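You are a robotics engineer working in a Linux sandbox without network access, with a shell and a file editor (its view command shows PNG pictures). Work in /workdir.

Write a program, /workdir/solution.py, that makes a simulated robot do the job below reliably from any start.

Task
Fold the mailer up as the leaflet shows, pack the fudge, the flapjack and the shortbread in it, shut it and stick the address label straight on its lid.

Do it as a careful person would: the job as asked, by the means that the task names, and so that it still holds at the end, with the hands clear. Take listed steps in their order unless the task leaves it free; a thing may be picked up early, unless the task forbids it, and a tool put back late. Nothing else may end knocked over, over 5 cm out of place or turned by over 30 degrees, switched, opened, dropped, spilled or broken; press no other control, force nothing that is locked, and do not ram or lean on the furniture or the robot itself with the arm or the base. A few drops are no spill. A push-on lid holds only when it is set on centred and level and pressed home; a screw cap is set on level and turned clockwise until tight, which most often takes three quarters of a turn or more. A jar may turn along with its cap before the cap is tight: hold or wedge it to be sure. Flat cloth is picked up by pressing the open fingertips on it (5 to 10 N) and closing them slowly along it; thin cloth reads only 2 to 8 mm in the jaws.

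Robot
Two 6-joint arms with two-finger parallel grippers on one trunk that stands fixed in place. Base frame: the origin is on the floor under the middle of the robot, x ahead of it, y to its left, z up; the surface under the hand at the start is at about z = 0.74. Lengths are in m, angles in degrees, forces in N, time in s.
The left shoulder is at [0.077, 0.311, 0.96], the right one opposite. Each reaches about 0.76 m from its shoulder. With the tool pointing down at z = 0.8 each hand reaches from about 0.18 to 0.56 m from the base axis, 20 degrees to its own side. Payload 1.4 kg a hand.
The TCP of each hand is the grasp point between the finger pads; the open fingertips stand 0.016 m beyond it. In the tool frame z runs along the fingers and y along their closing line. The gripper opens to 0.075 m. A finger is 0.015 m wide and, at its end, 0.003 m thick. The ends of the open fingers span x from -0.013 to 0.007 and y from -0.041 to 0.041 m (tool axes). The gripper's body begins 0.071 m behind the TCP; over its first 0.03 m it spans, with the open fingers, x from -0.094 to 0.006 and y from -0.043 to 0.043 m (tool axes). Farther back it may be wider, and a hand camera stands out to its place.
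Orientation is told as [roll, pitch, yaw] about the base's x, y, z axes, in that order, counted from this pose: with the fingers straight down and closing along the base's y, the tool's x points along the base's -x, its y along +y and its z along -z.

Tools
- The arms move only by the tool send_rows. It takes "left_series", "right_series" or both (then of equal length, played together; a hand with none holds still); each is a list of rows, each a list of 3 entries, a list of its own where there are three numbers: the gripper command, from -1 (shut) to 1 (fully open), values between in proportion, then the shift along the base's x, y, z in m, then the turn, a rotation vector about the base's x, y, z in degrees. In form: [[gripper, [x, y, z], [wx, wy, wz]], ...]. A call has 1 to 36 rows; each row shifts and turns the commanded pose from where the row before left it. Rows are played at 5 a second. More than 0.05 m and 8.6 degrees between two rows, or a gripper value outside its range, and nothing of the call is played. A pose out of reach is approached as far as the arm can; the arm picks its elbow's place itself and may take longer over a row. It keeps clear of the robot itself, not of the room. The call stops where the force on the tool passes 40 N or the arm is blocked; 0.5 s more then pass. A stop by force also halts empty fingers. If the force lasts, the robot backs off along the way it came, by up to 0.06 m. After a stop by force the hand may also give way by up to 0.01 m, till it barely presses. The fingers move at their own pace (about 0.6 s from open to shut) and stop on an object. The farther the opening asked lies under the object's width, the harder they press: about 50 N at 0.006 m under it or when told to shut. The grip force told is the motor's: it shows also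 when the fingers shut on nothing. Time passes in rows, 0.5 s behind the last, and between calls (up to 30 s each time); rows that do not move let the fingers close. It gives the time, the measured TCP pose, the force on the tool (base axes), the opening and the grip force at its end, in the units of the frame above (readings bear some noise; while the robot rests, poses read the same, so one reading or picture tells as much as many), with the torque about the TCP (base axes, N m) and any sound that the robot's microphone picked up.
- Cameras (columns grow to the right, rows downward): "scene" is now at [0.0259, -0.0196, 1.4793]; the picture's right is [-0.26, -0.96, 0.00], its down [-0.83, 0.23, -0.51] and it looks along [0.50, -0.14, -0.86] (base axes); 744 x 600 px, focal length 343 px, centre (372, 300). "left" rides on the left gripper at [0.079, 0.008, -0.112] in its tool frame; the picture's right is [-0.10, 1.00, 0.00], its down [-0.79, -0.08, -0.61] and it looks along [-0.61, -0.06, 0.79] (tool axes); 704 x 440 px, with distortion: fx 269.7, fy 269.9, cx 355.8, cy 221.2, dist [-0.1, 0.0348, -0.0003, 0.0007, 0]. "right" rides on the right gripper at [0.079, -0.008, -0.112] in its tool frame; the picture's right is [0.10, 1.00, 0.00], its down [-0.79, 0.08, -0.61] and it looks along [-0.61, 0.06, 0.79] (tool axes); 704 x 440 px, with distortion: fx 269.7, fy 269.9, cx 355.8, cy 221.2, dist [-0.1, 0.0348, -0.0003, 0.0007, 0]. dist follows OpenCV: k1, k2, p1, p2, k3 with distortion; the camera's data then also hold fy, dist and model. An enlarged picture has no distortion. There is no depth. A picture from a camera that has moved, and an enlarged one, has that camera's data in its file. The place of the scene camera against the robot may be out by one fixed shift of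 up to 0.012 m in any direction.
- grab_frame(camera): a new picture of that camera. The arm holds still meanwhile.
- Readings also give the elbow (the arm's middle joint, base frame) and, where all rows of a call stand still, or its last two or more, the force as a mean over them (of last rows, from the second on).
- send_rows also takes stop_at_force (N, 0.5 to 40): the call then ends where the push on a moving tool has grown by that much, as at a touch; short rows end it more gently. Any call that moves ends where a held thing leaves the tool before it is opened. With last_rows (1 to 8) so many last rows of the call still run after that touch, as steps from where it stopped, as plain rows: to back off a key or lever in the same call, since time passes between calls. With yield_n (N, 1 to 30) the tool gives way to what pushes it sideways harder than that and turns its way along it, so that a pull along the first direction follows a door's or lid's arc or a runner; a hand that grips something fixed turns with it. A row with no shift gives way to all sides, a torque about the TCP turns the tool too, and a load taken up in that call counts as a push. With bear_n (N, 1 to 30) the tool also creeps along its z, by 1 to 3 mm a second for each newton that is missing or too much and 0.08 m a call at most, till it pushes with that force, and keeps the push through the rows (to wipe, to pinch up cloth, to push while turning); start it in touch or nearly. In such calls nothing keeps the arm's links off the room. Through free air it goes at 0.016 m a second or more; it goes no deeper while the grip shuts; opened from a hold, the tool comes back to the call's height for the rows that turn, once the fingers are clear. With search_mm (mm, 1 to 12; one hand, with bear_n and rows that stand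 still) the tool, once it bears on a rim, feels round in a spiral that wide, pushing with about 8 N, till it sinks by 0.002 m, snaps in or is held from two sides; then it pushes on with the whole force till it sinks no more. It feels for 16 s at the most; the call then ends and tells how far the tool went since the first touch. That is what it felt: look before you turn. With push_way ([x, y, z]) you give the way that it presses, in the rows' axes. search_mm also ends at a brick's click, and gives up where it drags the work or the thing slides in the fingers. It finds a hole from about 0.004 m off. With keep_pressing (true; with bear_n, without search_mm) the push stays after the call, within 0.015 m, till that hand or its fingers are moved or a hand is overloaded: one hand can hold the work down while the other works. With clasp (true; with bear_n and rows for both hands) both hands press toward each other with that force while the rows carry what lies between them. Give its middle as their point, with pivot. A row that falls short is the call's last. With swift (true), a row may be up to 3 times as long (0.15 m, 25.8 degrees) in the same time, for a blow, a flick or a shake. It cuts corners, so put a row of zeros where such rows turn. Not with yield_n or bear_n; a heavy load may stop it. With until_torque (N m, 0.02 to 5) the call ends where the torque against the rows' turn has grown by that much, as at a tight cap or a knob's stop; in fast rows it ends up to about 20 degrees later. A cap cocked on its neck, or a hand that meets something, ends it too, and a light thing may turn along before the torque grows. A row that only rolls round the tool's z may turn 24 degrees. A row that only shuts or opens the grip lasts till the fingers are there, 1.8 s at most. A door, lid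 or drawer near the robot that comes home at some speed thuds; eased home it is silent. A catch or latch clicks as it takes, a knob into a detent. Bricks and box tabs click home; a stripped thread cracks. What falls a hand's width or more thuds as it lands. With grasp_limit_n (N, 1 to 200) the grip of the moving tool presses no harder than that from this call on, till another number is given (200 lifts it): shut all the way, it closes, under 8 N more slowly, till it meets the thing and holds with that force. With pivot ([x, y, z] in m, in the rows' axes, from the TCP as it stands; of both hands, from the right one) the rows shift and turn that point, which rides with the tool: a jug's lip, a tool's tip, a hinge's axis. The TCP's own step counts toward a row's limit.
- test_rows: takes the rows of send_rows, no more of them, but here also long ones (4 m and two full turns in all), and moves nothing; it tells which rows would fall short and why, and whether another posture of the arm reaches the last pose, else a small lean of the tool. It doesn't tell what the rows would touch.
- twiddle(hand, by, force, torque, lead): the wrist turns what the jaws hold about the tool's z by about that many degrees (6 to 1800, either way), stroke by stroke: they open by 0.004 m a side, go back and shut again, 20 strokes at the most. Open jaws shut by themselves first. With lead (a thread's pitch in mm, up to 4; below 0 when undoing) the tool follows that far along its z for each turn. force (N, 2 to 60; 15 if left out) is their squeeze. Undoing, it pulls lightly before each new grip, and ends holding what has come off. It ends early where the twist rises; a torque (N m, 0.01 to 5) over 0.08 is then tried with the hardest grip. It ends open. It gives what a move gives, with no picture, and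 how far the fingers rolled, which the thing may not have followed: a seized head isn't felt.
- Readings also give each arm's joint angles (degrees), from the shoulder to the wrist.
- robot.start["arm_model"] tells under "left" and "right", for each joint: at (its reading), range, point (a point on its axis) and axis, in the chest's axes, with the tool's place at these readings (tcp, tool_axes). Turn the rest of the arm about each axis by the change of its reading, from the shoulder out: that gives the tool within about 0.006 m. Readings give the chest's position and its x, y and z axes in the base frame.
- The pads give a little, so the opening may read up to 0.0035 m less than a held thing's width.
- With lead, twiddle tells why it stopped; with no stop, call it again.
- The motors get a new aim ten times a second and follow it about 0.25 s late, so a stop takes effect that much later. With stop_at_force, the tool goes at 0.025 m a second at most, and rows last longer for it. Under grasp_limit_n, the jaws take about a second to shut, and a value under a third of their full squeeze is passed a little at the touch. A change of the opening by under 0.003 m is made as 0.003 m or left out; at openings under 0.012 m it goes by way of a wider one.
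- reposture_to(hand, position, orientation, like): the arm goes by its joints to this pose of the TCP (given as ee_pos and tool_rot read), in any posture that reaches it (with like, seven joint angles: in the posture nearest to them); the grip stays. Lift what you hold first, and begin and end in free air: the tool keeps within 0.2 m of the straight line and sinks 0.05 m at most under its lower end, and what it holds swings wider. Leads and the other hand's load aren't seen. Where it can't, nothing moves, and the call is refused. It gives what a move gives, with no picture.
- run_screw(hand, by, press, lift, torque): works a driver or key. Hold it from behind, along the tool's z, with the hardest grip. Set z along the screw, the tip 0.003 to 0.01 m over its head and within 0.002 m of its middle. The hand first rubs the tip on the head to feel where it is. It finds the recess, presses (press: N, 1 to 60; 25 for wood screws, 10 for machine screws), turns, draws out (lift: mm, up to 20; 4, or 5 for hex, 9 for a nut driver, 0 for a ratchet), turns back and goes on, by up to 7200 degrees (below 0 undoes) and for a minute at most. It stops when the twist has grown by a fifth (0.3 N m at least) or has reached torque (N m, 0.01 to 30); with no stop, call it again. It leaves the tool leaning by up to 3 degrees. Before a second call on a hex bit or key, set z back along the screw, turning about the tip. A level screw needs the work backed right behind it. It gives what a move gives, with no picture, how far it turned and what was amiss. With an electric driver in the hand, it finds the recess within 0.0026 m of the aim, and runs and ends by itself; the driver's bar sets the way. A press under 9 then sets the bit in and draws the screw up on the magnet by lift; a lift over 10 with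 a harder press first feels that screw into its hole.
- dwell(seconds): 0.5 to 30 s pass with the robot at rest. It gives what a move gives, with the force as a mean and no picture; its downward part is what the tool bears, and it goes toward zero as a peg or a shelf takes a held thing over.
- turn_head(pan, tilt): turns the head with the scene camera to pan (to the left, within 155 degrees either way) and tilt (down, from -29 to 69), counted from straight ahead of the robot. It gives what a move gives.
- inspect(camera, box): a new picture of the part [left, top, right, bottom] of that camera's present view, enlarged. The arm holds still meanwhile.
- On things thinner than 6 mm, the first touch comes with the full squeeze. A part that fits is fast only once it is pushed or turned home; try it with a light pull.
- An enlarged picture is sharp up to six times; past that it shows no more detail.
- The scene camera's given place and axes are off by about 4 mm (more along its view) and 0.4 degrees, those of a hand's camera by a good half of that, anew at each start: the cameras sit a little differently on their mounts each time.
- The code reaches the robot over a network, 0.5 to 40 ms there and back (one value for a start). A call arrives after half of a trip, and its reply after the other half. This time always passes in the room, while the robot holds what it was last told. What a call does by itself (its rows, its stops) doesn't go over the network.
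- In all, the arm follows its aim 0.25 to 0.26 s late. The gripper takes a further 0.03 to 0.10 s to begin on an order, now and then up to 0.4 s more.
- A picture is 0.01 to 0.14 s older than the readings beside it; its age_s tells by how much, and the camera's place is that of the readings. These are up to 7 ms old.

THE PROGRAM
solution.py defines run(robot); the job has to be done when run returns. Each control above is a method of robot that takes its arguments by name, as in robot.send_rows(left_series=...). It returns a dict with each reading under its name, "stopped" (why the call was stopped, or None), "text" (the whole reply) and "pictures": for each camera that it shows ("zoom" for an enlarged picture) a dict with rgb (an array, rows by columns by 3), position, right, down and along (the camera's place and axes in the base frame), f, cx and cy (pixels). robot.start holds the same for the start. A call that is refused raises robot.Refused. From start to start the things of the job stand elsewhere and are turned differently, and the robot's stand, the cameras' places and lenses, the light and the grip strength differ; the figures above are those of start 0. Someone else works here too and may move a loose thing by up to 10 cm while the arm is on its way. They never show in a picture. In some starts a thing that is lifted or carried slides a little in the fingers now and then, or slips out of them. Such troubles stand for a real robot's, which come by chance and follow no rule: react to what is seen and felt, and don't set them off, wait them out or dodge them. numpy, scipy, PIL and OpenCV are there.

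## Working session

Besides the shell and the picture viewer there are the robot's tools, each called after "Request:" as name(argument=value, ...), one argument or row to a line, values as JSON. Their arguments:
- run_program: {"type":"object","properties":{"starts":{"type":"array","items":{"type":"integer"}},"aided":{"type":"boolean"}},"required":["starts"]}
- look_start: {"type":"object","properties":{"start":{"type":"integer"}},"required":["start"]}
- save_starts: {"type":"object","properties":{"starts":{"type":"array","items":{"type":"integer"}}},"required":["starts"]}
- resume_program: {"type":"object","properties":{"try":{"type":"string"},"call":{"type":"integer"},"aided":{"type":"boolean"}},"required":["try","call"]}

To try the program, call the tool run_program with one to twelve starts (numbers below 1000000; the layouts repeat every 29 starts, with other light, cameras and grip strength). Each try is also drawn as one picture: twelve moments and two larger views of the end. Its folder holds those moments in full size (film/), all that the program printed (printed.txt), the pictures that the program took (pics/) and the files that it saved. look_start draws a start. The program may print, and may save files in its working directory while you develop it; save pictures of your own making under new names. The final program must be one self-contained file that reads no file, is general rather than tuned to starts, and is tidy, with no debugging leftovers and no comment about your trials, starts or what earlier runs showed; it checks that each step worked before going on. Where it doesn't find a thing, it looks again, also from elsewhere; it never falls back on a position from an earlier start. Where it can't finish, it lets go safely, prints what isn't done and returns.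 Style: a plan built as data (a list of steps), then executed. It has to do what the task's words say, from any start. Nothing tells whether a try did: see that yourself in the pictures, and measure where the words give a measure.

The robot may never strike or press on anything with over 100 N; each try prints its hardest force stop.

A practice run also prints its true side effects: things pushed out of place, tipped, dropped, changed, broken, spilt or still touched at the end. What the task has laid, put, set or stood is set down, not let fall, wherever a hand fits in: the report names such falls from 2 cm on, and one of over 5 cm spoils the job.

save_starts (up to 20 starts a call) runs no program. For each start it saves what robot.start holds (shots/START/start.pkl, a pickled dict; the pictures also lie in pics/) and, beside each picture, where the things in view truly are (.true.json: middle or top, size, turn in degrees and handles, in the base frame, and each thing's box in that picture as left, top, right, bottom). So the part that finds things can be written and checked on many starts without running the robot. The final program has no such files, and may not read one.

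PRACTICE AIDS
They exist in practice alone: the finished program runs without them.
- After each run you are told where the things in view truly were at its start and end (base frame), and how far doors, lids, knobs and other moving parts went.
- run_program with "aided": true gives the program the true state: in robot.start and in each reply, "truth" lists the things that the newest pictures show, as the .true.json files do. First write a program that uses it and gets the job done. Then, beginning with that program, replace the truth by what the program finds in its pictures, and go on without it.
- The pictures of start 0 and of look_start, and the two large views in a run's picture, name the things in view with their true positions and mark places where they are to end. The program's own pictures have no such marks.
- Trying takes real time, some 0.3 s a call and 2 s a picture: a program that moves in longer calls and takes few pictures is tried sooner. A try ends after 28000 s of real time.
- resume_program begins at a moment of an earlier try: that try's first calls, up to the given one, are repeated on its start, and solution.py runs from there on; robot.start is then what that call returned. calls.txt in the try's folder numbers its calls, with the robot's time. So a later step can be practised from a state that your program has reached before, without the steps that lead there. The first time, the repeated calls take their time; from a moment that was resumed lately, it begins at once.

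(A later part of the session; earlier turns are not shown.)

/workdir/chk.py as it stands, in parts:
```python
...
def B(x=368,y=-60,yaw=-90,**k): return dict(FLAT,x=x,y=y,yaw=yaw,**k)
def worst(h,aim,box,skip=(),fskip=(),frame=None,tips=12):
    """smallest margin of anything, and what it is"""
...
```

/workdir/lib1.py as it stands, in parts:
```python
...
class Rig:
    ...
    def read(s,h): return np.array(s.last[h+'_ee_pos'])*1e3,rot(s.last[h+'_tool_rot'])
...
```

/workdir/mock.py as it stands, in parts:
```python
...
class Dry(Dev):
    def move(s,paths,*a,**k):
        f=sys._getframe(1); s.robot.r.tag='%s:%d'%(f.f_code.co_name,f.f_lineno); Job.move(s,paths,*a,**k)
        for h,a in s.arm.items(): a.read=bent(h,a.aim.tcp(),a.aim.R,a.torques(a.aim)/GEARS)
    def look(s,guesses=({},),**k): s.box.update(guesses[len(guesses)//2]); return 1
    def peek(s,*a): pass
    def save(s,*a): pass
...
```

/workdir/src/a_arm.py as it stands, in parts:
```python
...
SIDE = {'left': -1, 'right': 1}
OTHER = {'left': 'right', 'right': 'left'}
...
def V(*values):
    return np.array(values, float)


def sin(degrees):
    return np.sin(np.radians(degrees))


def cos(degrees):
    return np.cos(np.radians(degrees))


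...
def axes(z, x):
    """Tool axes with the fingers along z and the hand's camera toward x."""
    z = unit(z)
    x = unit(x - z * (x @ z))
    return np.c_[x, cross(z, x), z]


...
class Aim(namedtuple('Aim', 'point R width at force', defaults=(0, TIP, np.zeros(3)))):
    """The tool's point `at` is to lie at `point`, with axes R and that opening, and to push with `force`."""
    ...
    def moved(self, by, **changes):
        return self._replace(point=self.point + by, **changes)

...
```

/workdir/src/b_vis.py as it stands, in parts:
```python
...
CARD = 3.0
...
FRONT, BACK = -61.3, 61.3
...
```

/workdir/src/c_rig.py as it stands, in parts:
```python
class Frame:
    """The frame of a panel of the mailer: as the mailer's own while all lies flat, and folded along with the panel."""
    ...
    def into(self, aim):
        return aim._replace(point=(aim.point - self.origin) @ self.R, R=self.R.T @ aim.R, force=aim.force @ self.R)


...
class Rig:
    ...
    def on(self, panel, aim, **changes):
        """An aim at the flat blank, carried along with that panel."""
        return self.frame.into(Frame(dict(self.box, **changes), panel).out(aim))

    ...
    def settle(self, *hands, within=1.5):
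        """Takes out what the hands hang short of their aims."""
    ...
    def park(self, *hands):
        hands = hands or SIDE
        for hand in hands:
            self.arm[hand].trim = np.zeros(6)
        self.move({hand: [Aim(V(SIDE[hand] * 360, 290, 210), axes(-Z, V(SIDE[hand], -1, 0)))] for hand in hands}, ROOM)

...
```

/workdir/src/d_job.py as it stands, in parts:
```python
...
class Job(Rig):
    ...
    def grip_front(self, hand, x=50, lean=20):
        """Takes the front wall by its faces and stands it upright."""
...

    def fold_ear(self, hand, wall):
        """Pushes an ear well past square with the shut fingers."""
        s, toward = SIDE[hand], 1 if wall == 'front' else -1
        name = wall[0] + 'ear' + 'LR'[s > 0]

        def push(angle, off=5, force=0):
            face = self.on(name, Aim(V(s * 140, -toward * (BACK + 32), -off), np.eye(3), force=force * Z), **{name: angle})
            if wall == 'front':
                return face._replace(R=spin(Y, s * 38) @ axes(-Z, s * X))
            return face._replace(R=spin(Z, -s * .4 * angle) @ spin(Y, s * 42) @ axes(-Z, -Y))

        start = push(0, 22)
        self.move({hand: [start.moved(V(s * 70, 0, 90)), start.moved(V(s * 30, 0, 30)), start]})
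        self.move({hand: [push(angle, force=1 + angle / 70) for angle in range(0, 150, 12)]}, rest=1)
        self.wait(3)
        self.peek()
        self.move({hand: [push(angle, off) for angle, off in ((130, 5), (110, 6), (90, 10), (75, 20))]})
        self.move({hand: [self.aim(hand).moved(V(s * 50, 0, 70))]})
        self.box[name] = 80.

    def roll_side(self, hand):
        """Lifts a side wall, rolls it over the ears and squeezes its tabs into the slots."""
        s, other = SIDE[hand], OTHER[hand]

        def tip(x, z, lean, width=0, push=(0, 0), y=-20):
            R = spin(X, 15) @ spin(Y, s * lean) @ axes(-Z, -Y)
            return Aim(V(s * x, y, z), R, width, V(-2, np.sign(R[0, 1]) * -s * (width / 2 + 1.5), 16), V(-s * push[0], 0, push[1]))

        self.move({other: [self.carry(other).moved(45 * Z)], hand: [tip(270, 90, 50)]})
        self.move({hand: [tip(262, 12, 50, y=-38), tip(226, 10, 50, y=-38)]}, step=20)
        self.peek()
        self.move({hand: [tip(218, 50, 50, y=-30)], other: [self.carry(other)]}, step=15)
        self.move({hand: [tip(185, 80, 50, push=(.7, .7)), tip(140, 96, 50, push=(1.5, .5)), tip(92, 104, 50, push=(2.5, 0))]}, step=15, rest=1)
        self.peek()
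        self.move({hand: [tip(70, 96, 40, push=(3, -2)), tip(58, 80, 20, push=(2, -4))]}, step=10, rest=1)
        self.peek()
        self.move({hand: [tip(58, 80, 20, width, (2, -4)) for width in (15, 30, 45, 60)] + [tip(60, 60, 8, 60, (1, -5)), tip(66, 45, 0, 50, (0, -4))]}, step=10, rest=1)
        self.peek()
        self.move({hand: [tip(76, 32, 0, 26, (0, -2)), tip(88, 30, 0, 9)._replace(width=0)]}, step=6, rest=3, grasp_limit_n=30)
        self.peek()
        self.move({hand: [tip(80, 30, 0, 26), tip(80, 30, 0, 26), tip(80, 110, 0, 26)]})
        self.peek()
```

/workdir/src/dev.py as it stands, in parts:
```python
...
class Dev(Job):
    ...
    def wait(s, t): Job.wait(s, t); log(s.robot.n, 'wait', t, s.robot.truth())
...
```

```bash
cd /workdir && cat src/dev.py e.py mk mock.py lg chk.py st.py dry.py mont.py; ls runs/032_start11/pics | tail -20; cat runs/032_start11/log.txt | tail -40
```

```text
import json, pickle, base64, traceback, time
np.set_printoptions(precision=1, suppress=True, linewidth=220)
LOG = open('log.txt', 'a')
def log(*a): print(*a, file=LOG, flush=True)
TN={'front':'front wall','back':'back wall','lid':'lid','flap':'tuck flap'}
for S_,s_ in(('R','right'),('L','left')):
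    for a_,b_ in(('fear','front ear'),('bear','back ear'),('wing','lid wing'),('outer','outer wall'),('top','wall top'),('inner','inner wall')): TN[a_+S_]=s_+' '+b_
TR={'mailer '+v:k for k,v in TN.items()}
class Spy:
    def __init__(s, robot, n=0): s.r, s.n, s.start, s.Refused, s.T, s.last, s.said = robot, n, robot.start, robot.Refused, {}, None, ''
    def __getattr__(s, name):
        def call(**k):
            r = s.last = getattr(s.r, name)(**k); s.n += 1
            s.seen = r.get('truth') or []
            for x in s.seen: s.T[x['name']] = x
            if 'clock' in r: s.clock = r['clock']
            return r
        return call
    def truth(s):
        o = []
        for x in s.seen:
            if x['name'] == 'mailer': o.append('M(%d %d %d|%g t%g)' % (*(np.array(x['centre']) * 1e3 - [0, 0, 741]).round(), x['yaw'], x['tilt']))
            elif 'now' in x and abs(x['now']) > 1.5: o.append('%s=%.0f' % (TR.get(x['name'], x['name']), x['now']))
        return ' '.join(o)
def brief(b): return '(%.1f %.1f|%.1f) ' % (b['x'], b['y'], b['yaw']) + ' '.join('%s=%.0f' % (k, b[k]) for k in FLAT if abs(b[k]) > 1.5)
_fit = fit
def fit(view, box, slack, *a, **k):
    r = _fit(view, box, slack, *a, **k)
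    if 'ex' not in slack: log('   fit', brief(r[0]), 'q%.2f' % r[2], ' '.join('%s~%.1f' % kv for kv in r[3].items() if kv[1] > 1.5))
    return r
class Dev(Job):
    quiet = False
    def move(s, paths, *a, **k):
        import sys
        f = sys._getframe(1); s.robot.r.tag = tag = '%s:%d' % (f.f_code.co_name, f.f_lineno)
        try: return Job.move(s, paths, *a, **k)
        finally:
            r = s.robot.last; M = s.frame.R if s.box else np.eye(3)
            extra = [l[:160] for l in r['text'].split('\n') if l and not l.startswith(('left_', 'right_', 'chest', 'head', 'clock', 'left joints', 'right joints'))]
            o = []
            for h in paths:
                a = s.arm[h]; m = -a.miss()
                o.append(f"{h[0]} {m[:3] @ M}{m[3:] @ M} F{(a.force @ M).round().astype(int)} w{a.width:.1f}/{r[h + '_grasp_force']:.0f}")
                if LAG: o.append('lag%s' % np.round(arm_shape(h, *a.told)[0] - arm_shape(h, *a.read)[0], 2).tolist() + str(arm_shape(h, *a.read)[0].round().astype(int)))
            if tag.split(':')[0] not in ('park', 'calibrate') or extra or LAG: log(s.robot.n, '%.0fs' % r['clock'], tag, *o, *extra, s.robot.truth())
    def zoom(s, *a):
        v = Job.zoom(s, *a); log(s.robot.n, '  zoom', s.robot.truth()); return v
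    def peek(s, cam='scene'):
        if cam == 'scene': s.zoom(s.frame.origin + s.frame.R @ V(0, 40, 40), 200)
        else: s.robot.grab_frame(camera=cam); log(s.robot.n, '  peek', s.robot.truth())
    def wait(s, t): Job.wait(s, t); log(s.robot.n, 'wait', t, s.robot.truth())
    def calibrate(s):
        Job.calibrate(s)
        log('cal', *[(a.offsets, a.mount) for a in s.arm.values()], s.scene_shift, brief(s.box))
    def save(s, name):
        d = {k: v for k, v in s.__dict__.items() if k not in ('robot', 'arm', 'overview')}
        d['arm'] = {h: dict(a.__dict__, aim=tuple(a.aim)) for h, a in s.arm.items()}
        d['grips'] = {h: (p, tuple(a)) for h, (p, a) in s.grips.items()}
        d['overview'] = {k: v for k, v in s.overview.items() if k != 'rgb'}
        pickle.dump((s.robot.n, d), open('state_%s.pkl' % name, 'wb')); log('== saved', name, 'at call', s.robot.n, '%.0fs' % s.robot.clock)
    def load(s, blob):
        s.robot.n, d = pickle.loads(base64.b64decode(blob))
        for h, a in d.pop('arm').items(): s.arm[h].__dict__.update(a, aim=Aim(*a['aim']))
        s.__dict__.update(d); s.box = dict(FLAT, **s.box); s.grips = {h: (p, Aim(*a)) for h, (p, a) in s.grips.items()}; s.overview['rgb'] = np.zeros((600, 744, 3), np.uint8)
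LAG = False
def run(robot):
    g = DEV(Spy(robot))
    try:
        if STATE: g.load(STATE)
        main(g)
    except Exception:
        import sys; e = sys.exc_info(); log('EXC', [(f.name, f.lineno) for f in traceback.extract_tb(e[2])], repr(e[1])); print(repr(e[1]))
DEV = Dev
def main(g):
    g.box.update(front=54.)
    g.fold_back(); g.save('back')
    g.fold_ear('left','back'); g.fold_ear('left','front'); g.park('left')
    g.look(back=6,fearL=10,bearL=10); g.save('ears')
    g.roll_side('left')
#!/usr/bin/env python3
"""mk [RUN STATE]: builds the development solution.py, optionally from a saved state"""
import sys,glob,base64,pickle
st=None
if len(sys.argv)>2:
    d=glob.glob(f'/workdir/runs/{sys.argv[1]}*/state_{sys.argv[2]}.pkl')[0]; b=open(d,'rb').read(); st=base64.b64encode(b).decode(); print('resume',d.split('/')[3],pickle.loads(b)[0])
open('/workdir/solution.py','w').write(''.join(open('/workdir/'+f).read() for f in('src/a_arm.py','src/b_vis.py','src/c_rig.py','src/d_job.py','src/dev.py','e.py'))+'\nSTATE=%r\n'%st)
"""mock.py [y0 ...]: dry run of solution.py without vision; prints limits that are near"""
import sys,pickle,json,os
os.makedirs('/tmp/mock',exist_ok=True); os.chdir('/tmp/mock')
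exec(compile(open('/workdir/solution.py').read(),'solution.py','exec')); exec(open('/workdir/geo.py').read())
class Mock:
    class Refused(Exception): pass
    def __init__(s):
        s.start=pickle.load(open('/workdir/shots/0/start.pkl','rb')); s.st=dict(s.start); s.st['clock']=0; s.w={'left':75,'right':75}; s.seen={}
        s.P={h:Arm(h,s.st).read for h in SIDE}
    def send_rows(s,left_series=None,right_series=None,**k):
        W={h:x for h,x in(('left',left_series),('right',right_series)) if x}; w=s.seen.setdefault(s.tag,{})
        def low(k,v,lim):
            if v<lim: w[k]=min(w.get(k,1e9),round(v))
        n=len(next(iter(W.values()))); s.st['clock']+=.5+.2*n
        for i in range(n):
            for h,rows in W.items():
                g,d,r=rows[i]; p,R=s.P[h]; p=p+np.array(d)*1e3; R=Rw(r)@R; s.P[h]=p,R; s.w[h]=wd=(g+1)*37.5
                j,m,_,_=arm_shape(h,p,R); low(h[0]+' reach',m,12); low(h[0]+' plate',plate(h,p,R,wd),8); low(h[0]+' table',table(h,p,R,wd),-25)
                for q in range(6): low(h[0]+' j%d'%(q+1),min(j[q]-JOINT_RANGE[q,0],JOINT_RANGE[q,1]-j[q]),7)
            low('gap',gap((*s.P['left'],s.w['left']),(*s.P['right'],s.w['right'])),18)
        for h in W: s.st[h+'_gripper_width']=max(s.w[h],2)/1e3
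        s.st['text']=''; return dict(s.st)
    def dwell(s,**k): return dict(s.st)
    turn_head=dwell
class Dry(Dev):
    def move(s,paths,*a,**k):
        f=sys._getframe(1); s.robot.r.tag='%s:%d'%(f.f_code.co_name,f.f_lineno); Job.move(s,paths,*a,**k)
        for h,a in s.arm.items(): a.read=bent(h,a.aim.tcp(),a.aim.R,a.torques(a.aim)/GEARS)
    def look(s,guesses=({},),**k): s.box.update(guesses[len(guesses)//2]); return 1
    def peek(s,*a): pass
    def save(s,*a): pass
    def survey(s): s.park(); s.box=dict(FLAT,x=WORK_X+10,y=Y0,yaw=-88)
    def find_blank(s): s.box.update(x=WORK_X,yaw=-90)
if os.path.exists('/workdir/dry.py'): exec(open('/workdir/dry.py').read())
for Y0 in [float(a) for a in sys.argv[1:]]+[None]*bool(STATE):
    m=Mock(); g=Dry(Spy(m))
    if STATE:
        g.load(STATE)
        if Y0 is not None:
            old=g.frame; g.box.update(x=WORK_X,y=Y0,yaw=-90)
            for h,a in g.arm.items():
                if norm(old.into(a.aim).point)<200: a.aim=g.frame.out(old.into(a.aim)); a.told=a.read=a.order(a.aim)
        for h,a in g.arm.items(): m.P[h]=a.told
    else: g.survey()
    main(g); print('y0',Y0,'%.0fs'%m.st['clock'])
    for k,w in m.seen.items():
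        if w: print('  ',k,w)
#!/bin/bash
# lg [n]: log of the newest run
d=$(ls -d /workdir/runs/* | tail -1); echo $d; cut -c1-${2:-210} $d/log.txt | tail -${1:-200}; ls $d/pics | grep png | tr '\n' ' '
# static checks: exec after solution parts + geo.py
def hand_points(w):
    P=[];L=[]
    for s in(-1,1):
        for d in(0,5,10,20,30,40,55,72,87):
            xm=np.interp(d,[0,20,40,55,72,87],[-10,-24,-40,-58,-94,-94]); t=min(3+d*.287,25)
            for x in np.linspace(xm,5,max(2,int((5-xm)/9)+1)):
                for y in(0,t): P.append((x,s*(w/2+y),16-d)); L.append('f%+d d%d'%(s,d))
    hw=max(43,w/2+32)
    for z in(-71,-86,-101):
        for x in np.linspace(-94,6,9):
            for y in np.linspace(-1,1,9)*(hw if z>-90 else 43): P.append((x,y,z)); L.append('body')
    return np.array(P,float),L
OUT={n:np.float32(PANELS[n][3]) for n in NAMES}
def panel_gap(pts,rad,box,skip=()):
    Rs,ts=place_panels(box); res={}
    for n,R,t in zip(NAMES,Rs,ts):
        if n in skip: continue
        q=(pts-t)@R; near=np.flatnonzero(abs(q[:,2])-rad<25)
        if not len(near): continue
        d=np.array([np.hypot(max(0,-cv2.pointPolygonTest(OUT[n],(float(a),float(b)),True)),max(0,abs(c)-1.5)) for a,b,c in q[near]])-rad[near]
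        res[n]=(d.min(),near[d.argmin()])
    return res
def check(h,aim,box,frame=None,skip=(),lim=8,tips=12):
    a=(frame or Frame(box)).out(aim); p,R=a.tcp(),a.R
    P,L=hand_points(a.width); keep=P[:,2]<=16-tips; L=[l for l,k in zip(L,keep) if k]; P=p+P[keep]@R.T
    S=spheres(h,p,R,a.width); k=(LK>0)|(SP[:,3]<-100)
    pts=np.r_[P,S[k]]; rad=np.r_[np.zeros(len(P)),SP[k,4]]; L+=['cam' if l==0 and x>30 else 'link%d'%l for l,x in zip(LK[k],SP[k,1])]
    o=['%s:%s %.0f'%(n,L[i],d) for n,(d,i) in panel_gap(pts,rad,box,skip).items() if d<lim]
    z=pts[:,2]-rad-740
    if z.min()<lim: o.append('table:%s %.0f'%(L[z.argmin()],z.min()))
    j,m,_,_=arm_shape(h,p,R); jm=np.minimum(j-JOINT_RANGE[:,0],JOINT_RANGE[:,1]-j)
    if m<15: o.append('REACH %.0f'%m)
    o+=['J%d %.0f'%(q+1,jm[q]) for q in range(6) if jm[q]<8]
    pl=plate(h,p,R,a.width)
    if pl<10: o.append('PLATE %.0f'%pl)
    return ', '.join(o) or 'ok'
def hgap(L,R_,box):
    F=Frame(box); a,b=F.out(L),F.out(R_); return gap((a.tcp(),a.R,a.width),(b.tcp(),b.R,b.width))
def B(x=368,y=-60,yaw=-90,**k): return dict(FLAT,x=x,y=y,yaw=yaw,**k)
def worst(h,aim,box,skip=(),fskip=(),frame=None,tips=12):
    """smallest margin of anything, and what it is"""
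    a=(frame or Frame(box)).out(aim); p,R=a.tcp(),a.R
    P,L=hand_points(a.width); keep=P[:,2]<=16-tips; L=[l for l,k in zip(L,keep) if k]; P=p+P[keep]@R.T
    S=spheres(h,p,R,a.width); k=(LK>0)|(SP[:,3]<-100)
    pts=np.r_[P,S[k]]; rad=np.r_[np.zeros(len(P)),SP[k,4]]; L+=['cam' if l==0 and x>30 else 'link%d'%l for l,x in zip(LK[k],SP[k,1])]
    L=np.array(L); fin=np.array([l[0]=='f' and 'd87' not in l for l in L])
    o=[(d,n+':'+L[~fin][i]) for n,(d,i) in panel_gap(pts[~fin],rad[~fin],box,skip).items()]
    o+=[(d,n+':'+L[fin][i]) for n,(d,i) in panel_gap(pts[fin],rad[fin],box,tuple(skip)+tuple(fskip)).items()]
    z=pts[:,2]-rad-740; o.append((z.min(),'table:'+L[z.argmin()]))
    j,m,_,_=arm_shape(h,p,R); jm=np.minimum(j-JOINT_RANGE[:,0],JOINT_RANGE[:,1]-j)
    o+=[(m/2,'reach'),(jm.min()*1.5,'J%d'%(jm.argmin()+1)),(plate(h,p,R,a.width),'plate')]
    return min(o)
import os; os.chdir('/workdir')
for f in('src/a_arm.py','src/b_vis.py','src/c_rig.py','src/d_job.py','geo.py','chk.py'): exec(open(f).read())
np.set_printoptions(precision=1,suppress=True,linewidth=200)
exec(open('/workdir/chk.py').read())
_mv=Dry.move
def mv(s,paths,*a,**k):
    f=sys._getframe(1); tag='%s:%d'%(f.f_code.co_name,f.f_lineno); s.robot.r.tag=tag
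    if f.f_code.co_name in os.environ.get('CHK','').split(',') and not a:
        for h,p in paths.items():
            for i,aim in enumerate(p):
                r=check(h,aim,s.box,s.frame,skip=os.environ.get('SKIP','').split(','),lim=7)
                if r!='ok': print('   ',tag,h[0],i,aim.point.round(),r)
    Job.move(s,paths,*a,**k)
    for h,x in s.arm.items(): x.read=bent(h,x.aim.tcp(),x.aim.R,x.torques(x.aim)/GEARS-x.offsets)
Dry.move=mv
import sys
from PIL import Image, ImageDraw
def mont(files,out,cols=3,w=600):
    ims=[Image.open(f).convert('RGB') for f in files]
    h=max(int(i.height*w/i.width) for i in ims)
    rows=(len(ims)+cols-1)//cols
    W=Image.new('RGB',(cols*w,rows*h))
    for k,i in enumerate(ims):
        i=i.resize((w,int(i.height*w/i.width)),Image.LANCZOS); ImageDraw.Draw(i).text((3,3),files[k].split('/')[-1][:-4],fill=(255,255,0))
        W.paste(i,((k%cols)*w,(k//cols)*h))
    W.save(out)
if __name__=='__main__':
    import os
    if os.path.exists('pics/m.png'): os.remove('pics/m.png')
    mont(sys.argv[3:],'pics/m.png',int(sys.argv[1]),int(sys.argv[2]))
086_zoom.json
086_zoom.png
092_zoom.json
092_zoom.png
100_zoom.json
100_zoom.png
104_zoom.json
104_zoom.png
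108_zoom.json
108_zoom.png
111_zoom.json
111_zoom.png
114_zoom.json
114_zoom.png
116_zoom.json
116_zoom.png
118_zoom.json
118_zoom.png
120_zoom.json
120_zoom.png
59 78s fold_back:715 r [ 3.9 -2.6  2.5][ 0.5 -0.7  1.7] F[ 0 -6  1] w2.3/53 M(388 -104 64|-82 t86) front=15 back=86
60 79s fold_back:718 r [ 5.3 -4.2 -0.6][-0.7 -0.6  1.8] F[ 1  1 11] w2.3/54 M(387 -105 62|-82 t85) front=17 back=85
61   zoom M(387 -105 62|-82 t85) front=17 back=85
62 82s fold_back:720 l [-0.4  3.3 -0.9][0.1 0.1 0.2] F[ 6 11  0] w0.0/41 M(387 -105 62|-82 t85) front=17
63 84s fold_back:721 r [2.5 2.9 3.9][ 1.  -0.2  0.7] F[ 1 -8  5] w2.1/53 M(432 -98 43|-84 t139) front=-38 outerR=-2 outerL=-2
64 wait 10 M(432 -98 43|-84 t139) front=-38 outerR=-2 outerL=-2
65 99s fold_back:723 r [1.1 2.8 1.9][ 0.4 -0.1 -0.2] F[-1  0  2] w2.1/54 M(327 -107 1|-85 t1) front=88 back=64
66 101s slide:699 r [0.8 2.4 3. ][ 0.5 -0.   0.3] F[-1  0  2] w2.1/53 M(378 -101 2|-85 t1) front=88 back=64
68   zoom M(379 -101 2|-85 t1) front=88 back=64
   fit (371.9 -105.6|-85.2) front=88 back=64 lid=-3 fearR=-3 q0.64 bearL~1.8 bearR~2.1
== saved back at call 68 103s
69 107s fold_ear:741 l [-0.9 -1.7  3.2][-0.1 -0.  -0. ] F[ -3 -10   2] w0.0/41 M(379 -101 2|-85 t1) front=88
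70 110s fold_ear:742 l [1.5 6.  7.2][ 0.9 -0.8  0.4] F[-3 -2  1] w0.0/40 M(379 -101 2|-85 t1) bearL=143 back=62 front=88
71 wait 3 M(379 -101 2|-85 t1) bearL=143 back=62 front=88
72   zoom M(379 -101 2|-85 t1) bearL=143 back=62 front=88
73 115s fold_ear:745 l [0.7 1.2 3.5][ 0.7 -0.4 -0. ] F[ 0 -3  2] w0.0/41 M(379 -101 2|-85 t1) bearL=81 front=88
74 116s fold_ear:746 l [ 0.7  1.6 -1.3][0.2 0.1 0.2] F[ 1  3 -2] w0.0/40 M(379 -101 2|-85 t1) front=88 bearL=81
75 121s fold_ear:741 l [-2.6 -0.6  1.5][-0.2  0.1 -0.1] F[-4 -4  4] w0.0/41 M(380 -101 2|-85 t1) front=88
76 125s fold_ear:742 l [  1.8 -11.9   3. ][-2.2 -0.9 -1.5] F[-2  1  1] w0.0/41 M(384 -102 2|-86 t1) fearL=164 front=87 bearL=81 back=63
77 wait 3 M(384 -102 2|-86 t1) fearL=164 front=87 bearL=81 back=63
78   zoom M(384 -102 2|-86 t1) fearL=164 front=87 bearL=81 back=63
79 130s fold_ear:745 l [ 1.1 -0.   0.3][-0.2  0.5  0.1] F[ 6  5 -3] w0.0/41 M(384 -102 2|-86 t1) fearL=94 front=87 bearL=81
80 131s fold_ear:746 l [ 1.6  1.3 -0.4][ 0.1 -0.1  0.2] F[ 5  6 -1] w0.0/41 M(384 -102 2|-86 t1) front=87 fearL=94 bearL=81
82   zoom M(384 -102 2|-86 t1) front=87 back=63 fearL=94
   fit (376.6 -106.1|-86.0) front=88 back=63 lid=-3 fearR=-3 fearL=80 bearL=80 q0.63 fearL~10.0 bearL~10.0
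== saved ears at call 82 133s
83 136s roll_side:757 r [0.3 5.2 0.4][1.1 0.1 0.2] F[-1  0 -3] w2.1/53 l [-0.8  3.1  2.3][0.2 0.4 0.1] F[-3  4  1] w0.0/41 M(387 -100 23|-86 t21) front=66
84 138s roll_side:758 l [-6.   2.8 -0.1][0.2 0.8 1. ] F[-4  1  4] w0.0/41 M(387 -103 23|-86 t20) front=67
85   zoom M(387 -103 23|-86 t20) front=67
86 139s roll_side:760 l [-4.5 -0.3 -5.4][-0.3  1.3  0.8] F[-1  0 -2] w0.0/40 r [2.  4.5 3.7][ 1.2 -0.2  0. ] F[ 1 -3  5] w2.1/52 M(391 -102 2|-86 t1) innerL=8 front=85 topL=9 outerL=15 fearL=94
87 142s roll_side:761 l [ 1.9 -1.8  5.3][-0.  -0.8 -0.7] F[-3 -1  1] w0.0/41 M(392 -104 2|-86 t1) innerL=5 topL=13 fearL=94 front=86 outerL=89 bearL=89
88   zoom M(392 -104 2|-86 t1) innerL=5 topL=13 fearL=94 front=86 outerL=89 bearL=89
89 144s roll_side:763 l [-3.4 -2.   4.2][-0.4 -0.  -0.2] F[-5 -3  5] w0.0/41 M(393 -105 2|-86 t1) innerL=30 topL=50 fearL=109 outerL=91 front=86 bearL=100 back=63
90   zoom M(393 -105 2|-86 t1) innerL=30 topL=50 fearL=109 outerL=91 front=86 bearL=100 back=63
91 146s roll_side:765 l [41.6  1.2 34.4][ 1.4 -9.1 -1.2] F[ 1 -4 12] w49.9/0 M(395 -104 2|-86 t1) innerL=85 topL=29 fearL=94 front=86 outerL=88 bearL=89 back=63
92   zoom M(395 -104 2|-86 t1) innerL=85 topL=29 fearL=94 front=86 outerL=88 bearL=89 back=63
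93 149s roll_side:767 l [30.3  5.6 35.1][ 1.9 -6.5 -0.8] F[-6 -6 12] w0.0/2 M(395 -103 2|-86 t1) innerL=94 topL=23 fearL=94 outerL=89 front=86 bearL=90 back=63
94   zoom M(395 -103 2|-86 t1) innerL=94 topL=23 fearL=94 outerL=89 front=86 bearL=90 back=63
95 150s roll_side:769 l [ 2.2 -5.7 -4.6][-0.8 -0.3  0.2] F[ 1 -1 -3] w26.0/0 M(393 -96 2|-85 t2) innerL=62 fearL=94 topL=30 front=84 outerL=63 bearL=81
96   zoom M(393 -96 2|-85 t2) innerL=62 fearL=94 topL=30 front=84 outerL=63 bearL=81
```

```bash
cd /workdir && python3 mont.py 3 520 runs/032_start11/pics/{108,111,114,116,118,120}_zoom.png
```

```text
(no output)
```

View /workdir/pics/m.png

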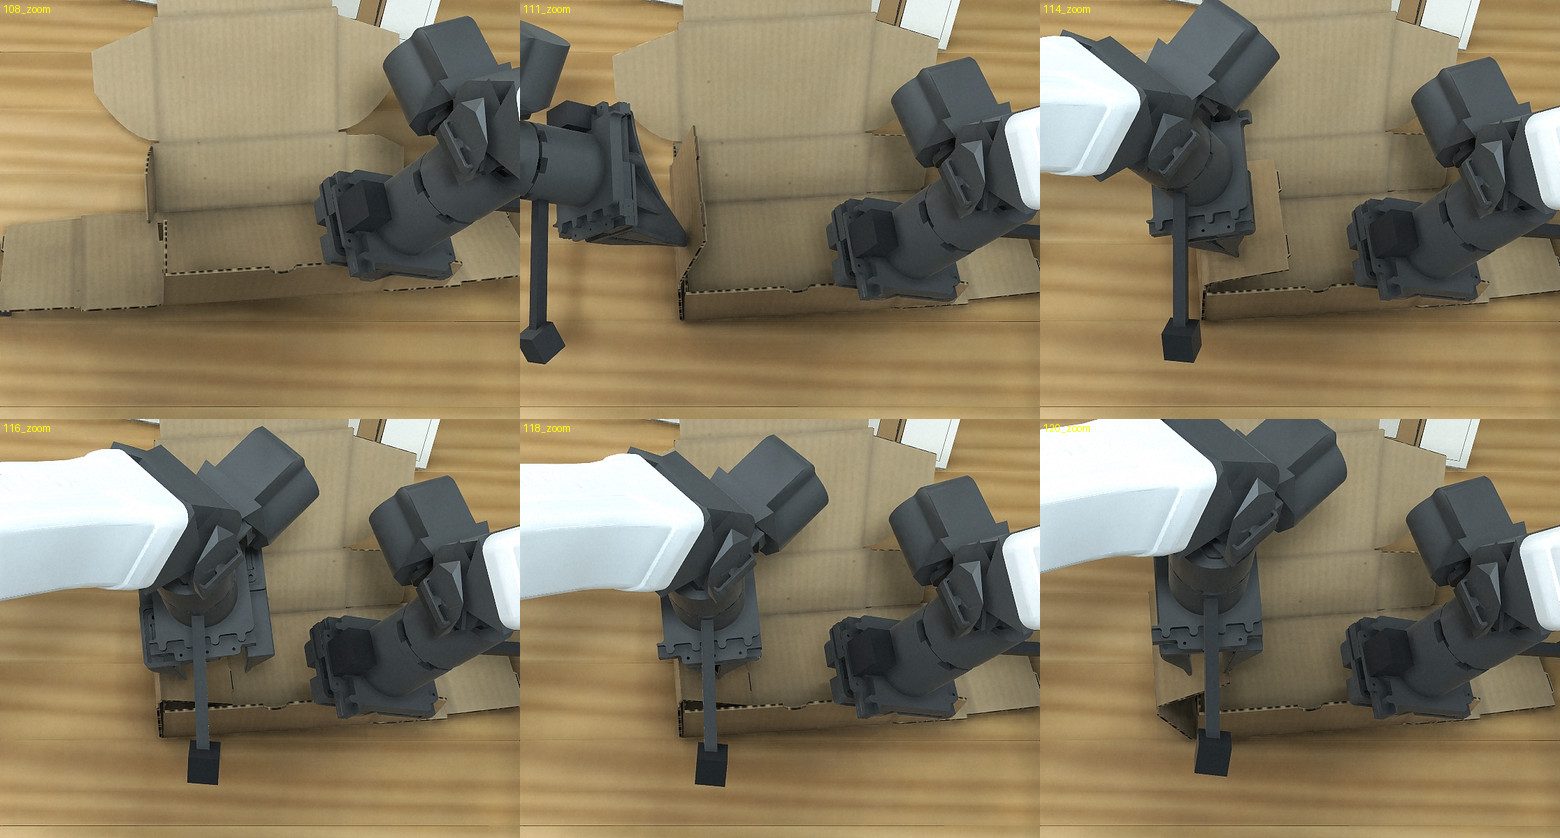

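```bash
cd /workdir && python3 - <<'E'
import re
s=open('src/d_job.py').read()
i=s.index("        self.move({hand: [tip(185, 80")
s=s[:i]+'''        self.move({hand: [tip(185, 80, 48, 20, (.7, .7)), tip(140, 96, 40, 50, (1.5, .5)), tip(92, 104, 25, 70, (2, 0))]}, step=15, rest=1)
        self.move({hand: [tip(70, 96, 15, 70, (2, -2)), tip(58, 80, 5, 70, (1.5, -3)), tip(56, 62, 0, 66, (1, -4))]}, step=10, rest=1)
        self.peek()
        self.move({hand: [tip(60, 46, 0, 50, (0, -4)), tip(66, 36, 0, 38, (0, -3))]}, step=10, rest=1)
        self.peek()
        self.move({hand: [tip(76, 30, 0, 26, (0, -2)), tip(88, 30, 0, 9)._replace(width=0)]}, step=6, rest=3, grasp_limit_n=30)
        self.peek()
        self.move({hand: [tip(80, 30, 0, 26), tip(80, 30, 0, 26), tip(80, 110, 0, 26)]})
        self.peek()
'''
open('src/d_job.py','w').write(s)
E
cat > e.py <<'E'
def main(g):
    g.roll_side('left')
E
./mk 032 ears && python3 mock.py
```

```text
resume 032_start11 82
y0 None 15s
```

Request:
resume_program(
  try="032_start11",
  call=82,
  aided=true,
)

```text
start 11: the program ran to its end; ended at 149 s after 13 calls; force stops 0; side effects: bakes box front is still touched; bakes box left inner is still touched; picture: runs/033_start11/film.png
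truly, at the start (base frame, m): mailer middle [0.342, -0.106, 0.741], turned -85.0 degrees; fudge middle [0.335, 0.254, 0.756], turned -86.0 degrees; mailer inside top [0.346, -0.106, 0.743], turned -85.0 degrees; flapjack middle [0.422, 0.264, 0.756], turned -83.0 degrees; shortbread middle [0.508, 0.275, 0.756], turned -80.0 degrees; address label middle [0.362, -0.491, 0.815], turned -59.0 degrees; orange t-shirt middle [0.321, 0.461, 0.751], its own corners (two of the hem, then the upper outer ends) [[0.44, 0.485, 0.753], [0.438, 0.42, 0.749], [0.352, 0.391, 0.749], [0.353, 0.534, 0.751]], the middle of its top edge [0.446, 0.464, 0.748], 27% lying open; mailer front wall middle [0.246, -0.114, 0.741], turned to 0.0 degrees (shut 90.0, open 0.0); mailer right front ear middle [0.257, -0.236, 0.741], turned to -0.0 degrees (shut 90.0, open 0.0); mailer right outer wall middle [0.352, -0.239, 0.741], turned to 0.0 degrees (shut 90.0, open 0.0); mailer right wall top middle [0.355, -0.277, 0.741], turned to 0.0 degrees (shut 90.0, open 0.0); mailer back wall middle [0.438, -0.099, 0.741], turned to -0.0 degrees (shut 90.0, open 0.0); mailer right back ear middle [0.446, -0.221, 0.741], turned to 0.0 degrees (shut 90.0, open 0.0); mailer right inner wall middle [0.358, -0.314, 0.741], turned to 0.0 degrees (shut 90.0, open 0.0); mailer left front ear middle [0.237, 0.008, 0.741], turned to -0.0 degrees (shut 90.0, open 0.0); mailer left outer wall middle [0.331, 0.026, 0.741], turned to 0.0 degrees (shut 90.0, open 0.0)
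truly, at the end (base frame, m): mailer middle [0.39, -0.098, 0.745], turned -86.0 degrees; fudge middle [0.335, 0.254, 0.756], turned -86.0 degrees; mailer inside top [0.394, -0.098, 0.746], turned -86.0 degrees; flapjack middle [0.422, 0.264, 0.756], turned -83.0 degrees; shortbread middle [0.508, 0.275, 0.756], turned -80.0 degrees; address label middle [0.362, -0.491, 0.815], turned -59.0 degrees; mailer right front ear middle [0.337, -0.226, 0.778], turned to 0.0 degrees (shut 90.0, open 0.0); mailer left inner wall middle [0.385, -0.003, 0.831], turned to 63.1 degrees (shut 90.0, open 0.0); mailer left wall top middle [0.382, 0.028, 0.814], turned to 25.5 degrees (shut 90.0, open 0.0); mailer left front ear middle [0.347, -0.009, 0.783], turned to 94.2 degrees (shut 90.0, open 0.0); mailer front wall middle [0.327, -0.104, 0.781], turned to 85.1 degrees (shut 90.0, open 0.0); mailer left outer wall middle [0.382, 0.014, 0.779], turned to 65.3 degrees (shut 90.0, open 0.0); mailer right outer wall middle [0.401, -0.231, 0.743], turned to 1.1 degrees (shut 90.0, open 0.0); mailer left back ear middle [0.435, 0.004, 0.787], turned to 81.2 degrees (shut 90.0, open 0.0); mailer right wall top middle [0.403, -0.268, 0.743], turned to 0.1 degrees (shut 90.0, open 0.0); mailer right back ear middle [0.477, -0.215, 0.77], turned to 0.1 degrees (shut 90.0, open 0.0)
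truly, parts that move: mailer front wall turns from 90 (shut) to 0 (open) degrees: 0 at the start, -37.9 to 88.5 on the way, 85.1 at the end; mailer right front ear turns from 90 (shut) to 0 (open) degrees: -0 at the start, -0 to -0 on the way, 0 at the end; mailer right outer wall turns from 90 (shut) to 0 (open) degrees: 0 at the start, -2.4 to 1.1 on the way, 1.1 at the end; mailer right wall top turns from 90 (shut) to 0 (open) degrees: 0 at the start, 0 to 0.1 on the way, 0.1 at the end; mailer back wall turns from 90 (shut) to 0 (open) degrees: -0 at the start, -0.1 to 85.7 on the way, 62.8 at the end; mailer right back ear turns from 90 (shut) to 0 (open) degrees: 0 at the start, -0.4 to 0.3 on the way, 0.1 at the end; mailer right inner wall turns from 90 (shut) to 0 (open) degrees: 0 at the start, 0 to 0.1 on the way, 0.1 at the end; mailer left front ear turns from 90 (shut) to 0 (open) degrees: -0 at the start, -0 to 164.4 on the way, 94.2 at the end
```

```bash
cd /workdir && ./lg
```

```text
/workdir/runs/033_start11
83 136s roll_side:757 r [-0.2  5.5  0.3][1.1 0.1 0.2] F[-1  3 -1] w2.1/52 l [-0.3  3.   1.8][0.3 0.1 0.1] F[-2  4  1] w0.0/40 M(387 -100 23|-86 t21) front=66
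84 138s roll_side:758 l [-6.1  2.9 -0.5][0. 1. 1.] F[-3  2  5] w0.0/41 M(388 -103 23|-86 t21) front=66
85   zoom M(387 -103 23|-86 t21) front=66
86 139s roll_side:760 l [-5.1 -0.7 -5.1][-0.3  1.2  0.7] F[-2  0 -4] w0.0/41 r [1.2 4.  4.4][ 1.  -0.1 -0. ] F[ 2 -2  3] w2.1/53 M(390 -102 3|-86 t2) innerL=8 front=85 topL=9 outerL=14 fearL=94
87 141s roll_side:761 l [ 2.5 -1.9  4.1][ 0.1 -0.8 -0.3] F[-3 -2  0] w69.4/0 M(392 -103 2|-86 t1) innerL=5 topL=11 fearL=94 front=86 outerL=91 bearL=92
88 144s roll_side:762 l [-6.6 -3.7 12.1][-0.9  0.4 -0.8] F[-1  1  9] w66.0/0 M(393 -106 2|-86 t1) topL=38 fearL=111 innerL=64 outerL=91 front=86 bearL=97
89   zoom M(393 -106 2|-86 t1) topL=38 fearL=111 innerL=64 outerL=91 front=86 bearL=97
90 145s roll_side:764 l [ 5.9  0.  29.9][ 0.3 -1.8 -1. ] F[-6 -5 13] w38.2/0 M(393 -106 2|-86 t1) topL=27 fearL=105 innerL=87 outerL=91 front=86 bearL=94
91   zoom M(393 -106 2|-86 t1) topL=27 fearL=105 innerL=87 outerL=91 front=86 bearL=94
92 147s roll_side:766 l [12.3  1.  34.8][ 0.6 -3.  -0.4] F[-5 -4 14] w28.9/27 M(393 -106 2|-86 t1) topL=14 fearL=104 innerL=104 outerL=91 front=86 bearL=92
93   zoom M(393 -106 2|-86 t1) topL=14 fearL=104 innerL=104 outerL=91 front=86 bearL=92
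94 149s roll_side:768 l [-0.3  0.8 -3. ][-0.4  0.3  0.1] F[10  6  0] w26.5/0 M(390 -98 4|-86 t2) innerL=63 topL=26 fearL=94 front=85 outerL=65 bearL=81
95   zoom M(390 -98 4|-86 t2) innerL=63 topL=26 fearL=94 front=85 outerL=65 bearL=81
105_zoom.png 109_zoom.png 114_zoom.png 116_zoom.png 118_zoom.png 120_zoom.png 
```

```bash
cd /workdir && cat > t5.py <<'E'
exec(open('st.py').read())
def grip(s,x,r,slant,cam,w):
    z=V(-s*cos(slant),-sin(slant),0)
    return Aim(V(s*x,BACK+r,CARD/2),axes(z,cam*Y),w)
for cam in(-1,1):
  for slant in (20,28,36,45,55):
    for r,x in ((52,124),(40,118),(30,118)):
      out=[]
      for y0 in(-138,-60,-15,100):
        w=[]
        for a,wd in((64,40),(64,3),(90,3),(120,3),(142,3),(85,40)):
            b=B(y=y0,back=a,front=50); F=Frame(b)
            aim=F.into(Frame(b,'back').out(grip(-1,x,r,slant,cam,wd)))
            m=worst('left',aim,b,fskip=('bearL',)); w.append((m[0],a,m[1]))
        m=min(w); out.append('%3.0f %3d %-14s'%m)
      print(cam,slant,r,x,*out)
E
python3 t5.py
```

```text
-1 20 52 124  -5 142 table:cam       -7 142 J4              -5 142 table:cam      -53 142 J6            
-1 20 40 118 -12 142 table:cam      -12 142 table:cam      -12 142 table:cam      -40 142 J6            
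-1 20 30 118 -21  90 table:cam      -21  90 table:cam      -21  90 table:cam      -36 142 J6            
-1 28 52 124   0  64 wingL:f-1 d55   -4 142 J4               0  64 wingL:f-1 d55   -6 142 J6            
-1 28 40 118   0  64 wingL:f-1 d55   -2 142 J4               0  64 wingL:f-1 d55    0  64 wingL:f-1 d55 
-1 28 30 118  -5 142 table:cam       -5 142 table:cam       -5 142 table:cam       -5 142 table:cam     
-1 36 52 124   0  64 wingL:f-1 d40    0  64 wingL:f-1 d40    0  64 wingL:f-1 d40    0  64 wingL:f-1 d40 
-1 36 40 118   0  64 wingL:body       0  64 wingL:body       0  64 wingL:body       0  64 wingL:body    
-1 36 30 118   0  64 wingL:body       0  64 wingL:body       0  64 wingL:body       0  64 wingL:body    
-1 45 52 124   0  64 wingL:body       0  64 wingL:body       0  64 wingL:body       0  64 wingL:body    
-1 45 40 118   0  64 wingL:body       0  64 wingL:body       0  64 wingL:body       0  64 wingL:body    
-1 45 30 118   0  64 wingL:body       0  64 wingL:body       0  64 wingL:body       0  64 wingL:body    
-1 55 52 124  -0  64 reach            0  64 wingL:body       0  64 wingL:body       0  64 wingL:body    
-1 55 40 118   0  64 lid:f-1 d72      0  64 lid:f-1 d72      0  64 lid:f-1 d72      0  64 lid:f-1 d72   
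-1 55 30 118   0  64 lid:f-1 d72      0  64 lid:f-1 d72      0  64 lid:f-1 d72      0  64 lid:f-1 d72   
1 20 52 124 -39  64 J6             -35 142 table:body     -35 142 table:body     -35 142 table:body    
1 20 40 118 -43 142 table:body     -43 142 table:body     -43 142 table:body     -43 142 table:body    
1 20 30 118 -49 142 table:body     -49 142 table:body     -49 142 table:body     -49 142 table:body    
1 28 52 124 -25 142 table:body     -25 142 table:body     -25 142 table:body     -25 142 table:body    
1 28 40 118 -33 142 table:body     -33 142 table:body     -33 142 table:body     -33 142 table:body    
1 28 30 118 -39 142 table:body     -39 142 table:body     -39 142 table:body     -39 142 table:body    
1 36 52 124 -15 142 table:body     -15 142 table:body     -15 142 table:body     -15 142 table:body    
1 36 40 118 -22 142 table:body     -22 142 table:body     -22 142 table:body     -22 142 table:body    
1 36 30 118 -28 142 table:body     -28 142 table:body     -28 142 table:body     -28 142 table:body    
1 45 52 124  -4  90 J6              -3 142 table:body      -3 142 table:body      -3 142 table:body    
1 45 40 118 -10 142 table:body     -10 142 table:body     -10 142 table:body     -10 142 table:body    
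1 45 30 118 -16 142 table:body     -16 142 table:body     -16 142 table:body     -16 142 table:body    
1 55 52 124  -3  90 J6              11 142 table:body      11 142 table:body       9  64 J4            
1 55 40 118  -4  90 J6               2 142 innerL:body      2 142 innerL:body      2 142 innerL:body   
1 55 30 118  -4  90 J6              -3 142 table:body      -3 142 table:body      -3 142 table:body    
```

```bash
cd /workdir && cat > t5.py <<'E'
exec(open('st.py').read())
def grip(s,x,r,slant,cam,w):
    z=V(-s*cos(slant),-sin(slant),0)
    return Aim(V(s*x,BACK+r,CARD/2),axes(z,cam*Y),w)
for cam,slant,r,x in((-1,28,52,124),(-1,31,52,128),(1,50,50,122),(1,55,48,120),(1,60,48,124)):
    for x0 in(330,350,370,400):
      out=[]
      for y0 in(-138,-100,-60,-15,90):
        w=[]
        for a,wd in((64,40),(90,3),(120,3),(140,3),(85,40)):
            b=B(x=x0,y=y0,back=a,front=50); F=Frame(b)
            aim=F.into(Frame(b,'back').out(grip(-1,x,r,slant,cam,wd)))
            m=worst('left',aim,b,fskip=('bearL','wingL')); w.append((m[0],a,m[1]))
        m=min(w); out.append('%3.0f %3d %-11s'%m)
      print(cam,slant,r,x,x0,*out)
E
python3 t5.py
```

```text
-1 28 52 124 330  -5 140 J4          -11 140 J4          -15 140 J4          -12 140 J4           -7 140 J6         
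-1 28 52 124 350   2 140 J4           -3 140 J4           -6 140 J4           -1 140 J4           -1 140 J6         
-1 28 52 124 370   8 140 J4            4 140 J4            3 140 J4            9 140 J4           -1  64 J4         
-1 28 52 124 400   9 140 table:cam     9 140 table:cam     9 140 table:cam     9 140 table:cam   -17  64 J4         
-1 31 52 128 330  -1 140 J4           -8 140 J4          -13 140 J4          -11 140 J4            1 140 J6         
-1 31 52 128 350   5 140 J4           -1 140 J4           -4 140 J4           -0 140 J4            6 140 J6         
-1 31 52 128 370  11 140 J4            7 140 J4            5 140 J4            9 140 J4           -1  64 J4         
-1 31 52 128 400  15 140 table:cam    15 140 table:cam    15 140 table:cam    15 140 table:cam   -17  64 J4         
1 50 50 122 330  -8  90 J6            2  90 J6            4 140 J4            4 140 J4            6 140 table:body 
1 50 50 122 350  -6  90 J6            4  90 J6            6 140 table:body    6 140 table:body    6 140 table:body 
1 50 50 122 370  -3  90 J6            6 140 table:body    6 140 table:body    6 140 table:body    6 140 table:body 
1 50 50 122 400  -1  90 J6            6 140 table:body    6 140 table:body    6 140 table:body   -2  64 J4         
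1 55 48 120 330  -8  90 J6            1  90 J6            7 140 J4            4 140 J4            9 140 innerL:body
1 55 48 120 350  -6  90 J6            3  90 J6            9 140 innerL:body   9 140 innerL:body   9 140 innerL:body
1 55 48 120 370  -4  90 J6            5  90 J6            9 140 innerL:body   9 140 innerL:body   9 140 innerL:body
1 55 48 120 400  -1  90 J6            7  90 J6            9 140 innerL:body   9 140 innerL:body  -2  64 J4         
1 60 48 124 330  -7  90 J6            0 120 J6            9 120 J6            6 140 J4           14  64 wingL:body 
1 60 48 124 350  -5  90 J6            3 120 J6           11 120 J6           14  64 wingL:body   14  64 wingL:body 
1 60 48 124 370  -3  90 J6            5  90 J6           13 120 J6           14  64 wingL:body   10  64 J4         
1 60 48 124 400  -0  90 J6            6  64 reach         9  64 reach         8  64 J4           -5  64 J4         
```

```bash
cd /workdir && python3 - <<'E'
s=open('src/d_job.py').read()
new='''    def let_go(self, hand, back=100):
        """Opens the jaws and draws them off along the fingers."""
        free = self.aim(hand)._replace(width=30, force=np.zeros(3))
        self.move({hand: [free, free, free.moved(-back * free.R[:, 2])]})
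        self.grips.pop(hand, None)

    def set_back(self, hand='left'):
        """Takes the back wall by its ear and holds it far past upright, so that it stays up."""
        s = SIDE[hand]
        grip = Aim(V(s * 126, BACK + 50, CARD / 2), axes(V(-s * cos(30), -sin(30), 0), -Y))
        astride = self.on('back', grip)._replace(width=40)
        outside = astride.moved(-60 * astride.R[:, 2])
        self.move({hand: [outside.moved(80 * Z), outside]})
        self.settle(hand)
        self.move({hand: [astride, astride._replace(width=0)]}, step=15, rest=1, grasp_limit_n=200)
        self.peek()
        self.let_go(OTHER[hand])
        self.park(OTHER[hand])
        self.move({hand: [self.on('back', grip, back=angle)._replace(force=-5 * Z) for angle in (75, 90, 105, 120, 132, 143)]}, turn=5, rest=1)
        self.peek()
        self.wait(12)
        self.move({hand: [self.on('back', grip, back=angle) for angle in (128, 113, 98, 85)]}, rest=1)
        self.let_go(hand, 60)
        self.box.update(back=84., front=50.)
        self.look(back=6, lid=3, front=15, bearL=5, bearR=5)

    def fold_ear('''
s=s.replace("    def fold_ear(",new)
open('src/d_job.py','w').write(s)
E
cat > e.py <<'E'
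def main(g):
    g.set_back(); g.save('back2')
    g.grip_front('right',70,25)
    g.fold_ear('left','back'); g.fold_ear('left','front'); g.park('left')
    g.look(back=6); g.save('ears')
    g.roll_side('left')
E
sed -i 's/for angle in range(0, 150, 12)\]/for angle in range(0, 150 if wall == "back" else 135, 12)]/' src/d_job.py
./mk 032 back && python3 mock.py
```

```text
resume 032_start11 68
y0 None 60s
   set_back:747 {'l j4': -3}
   set_back:750 {'l j4': 4}
```

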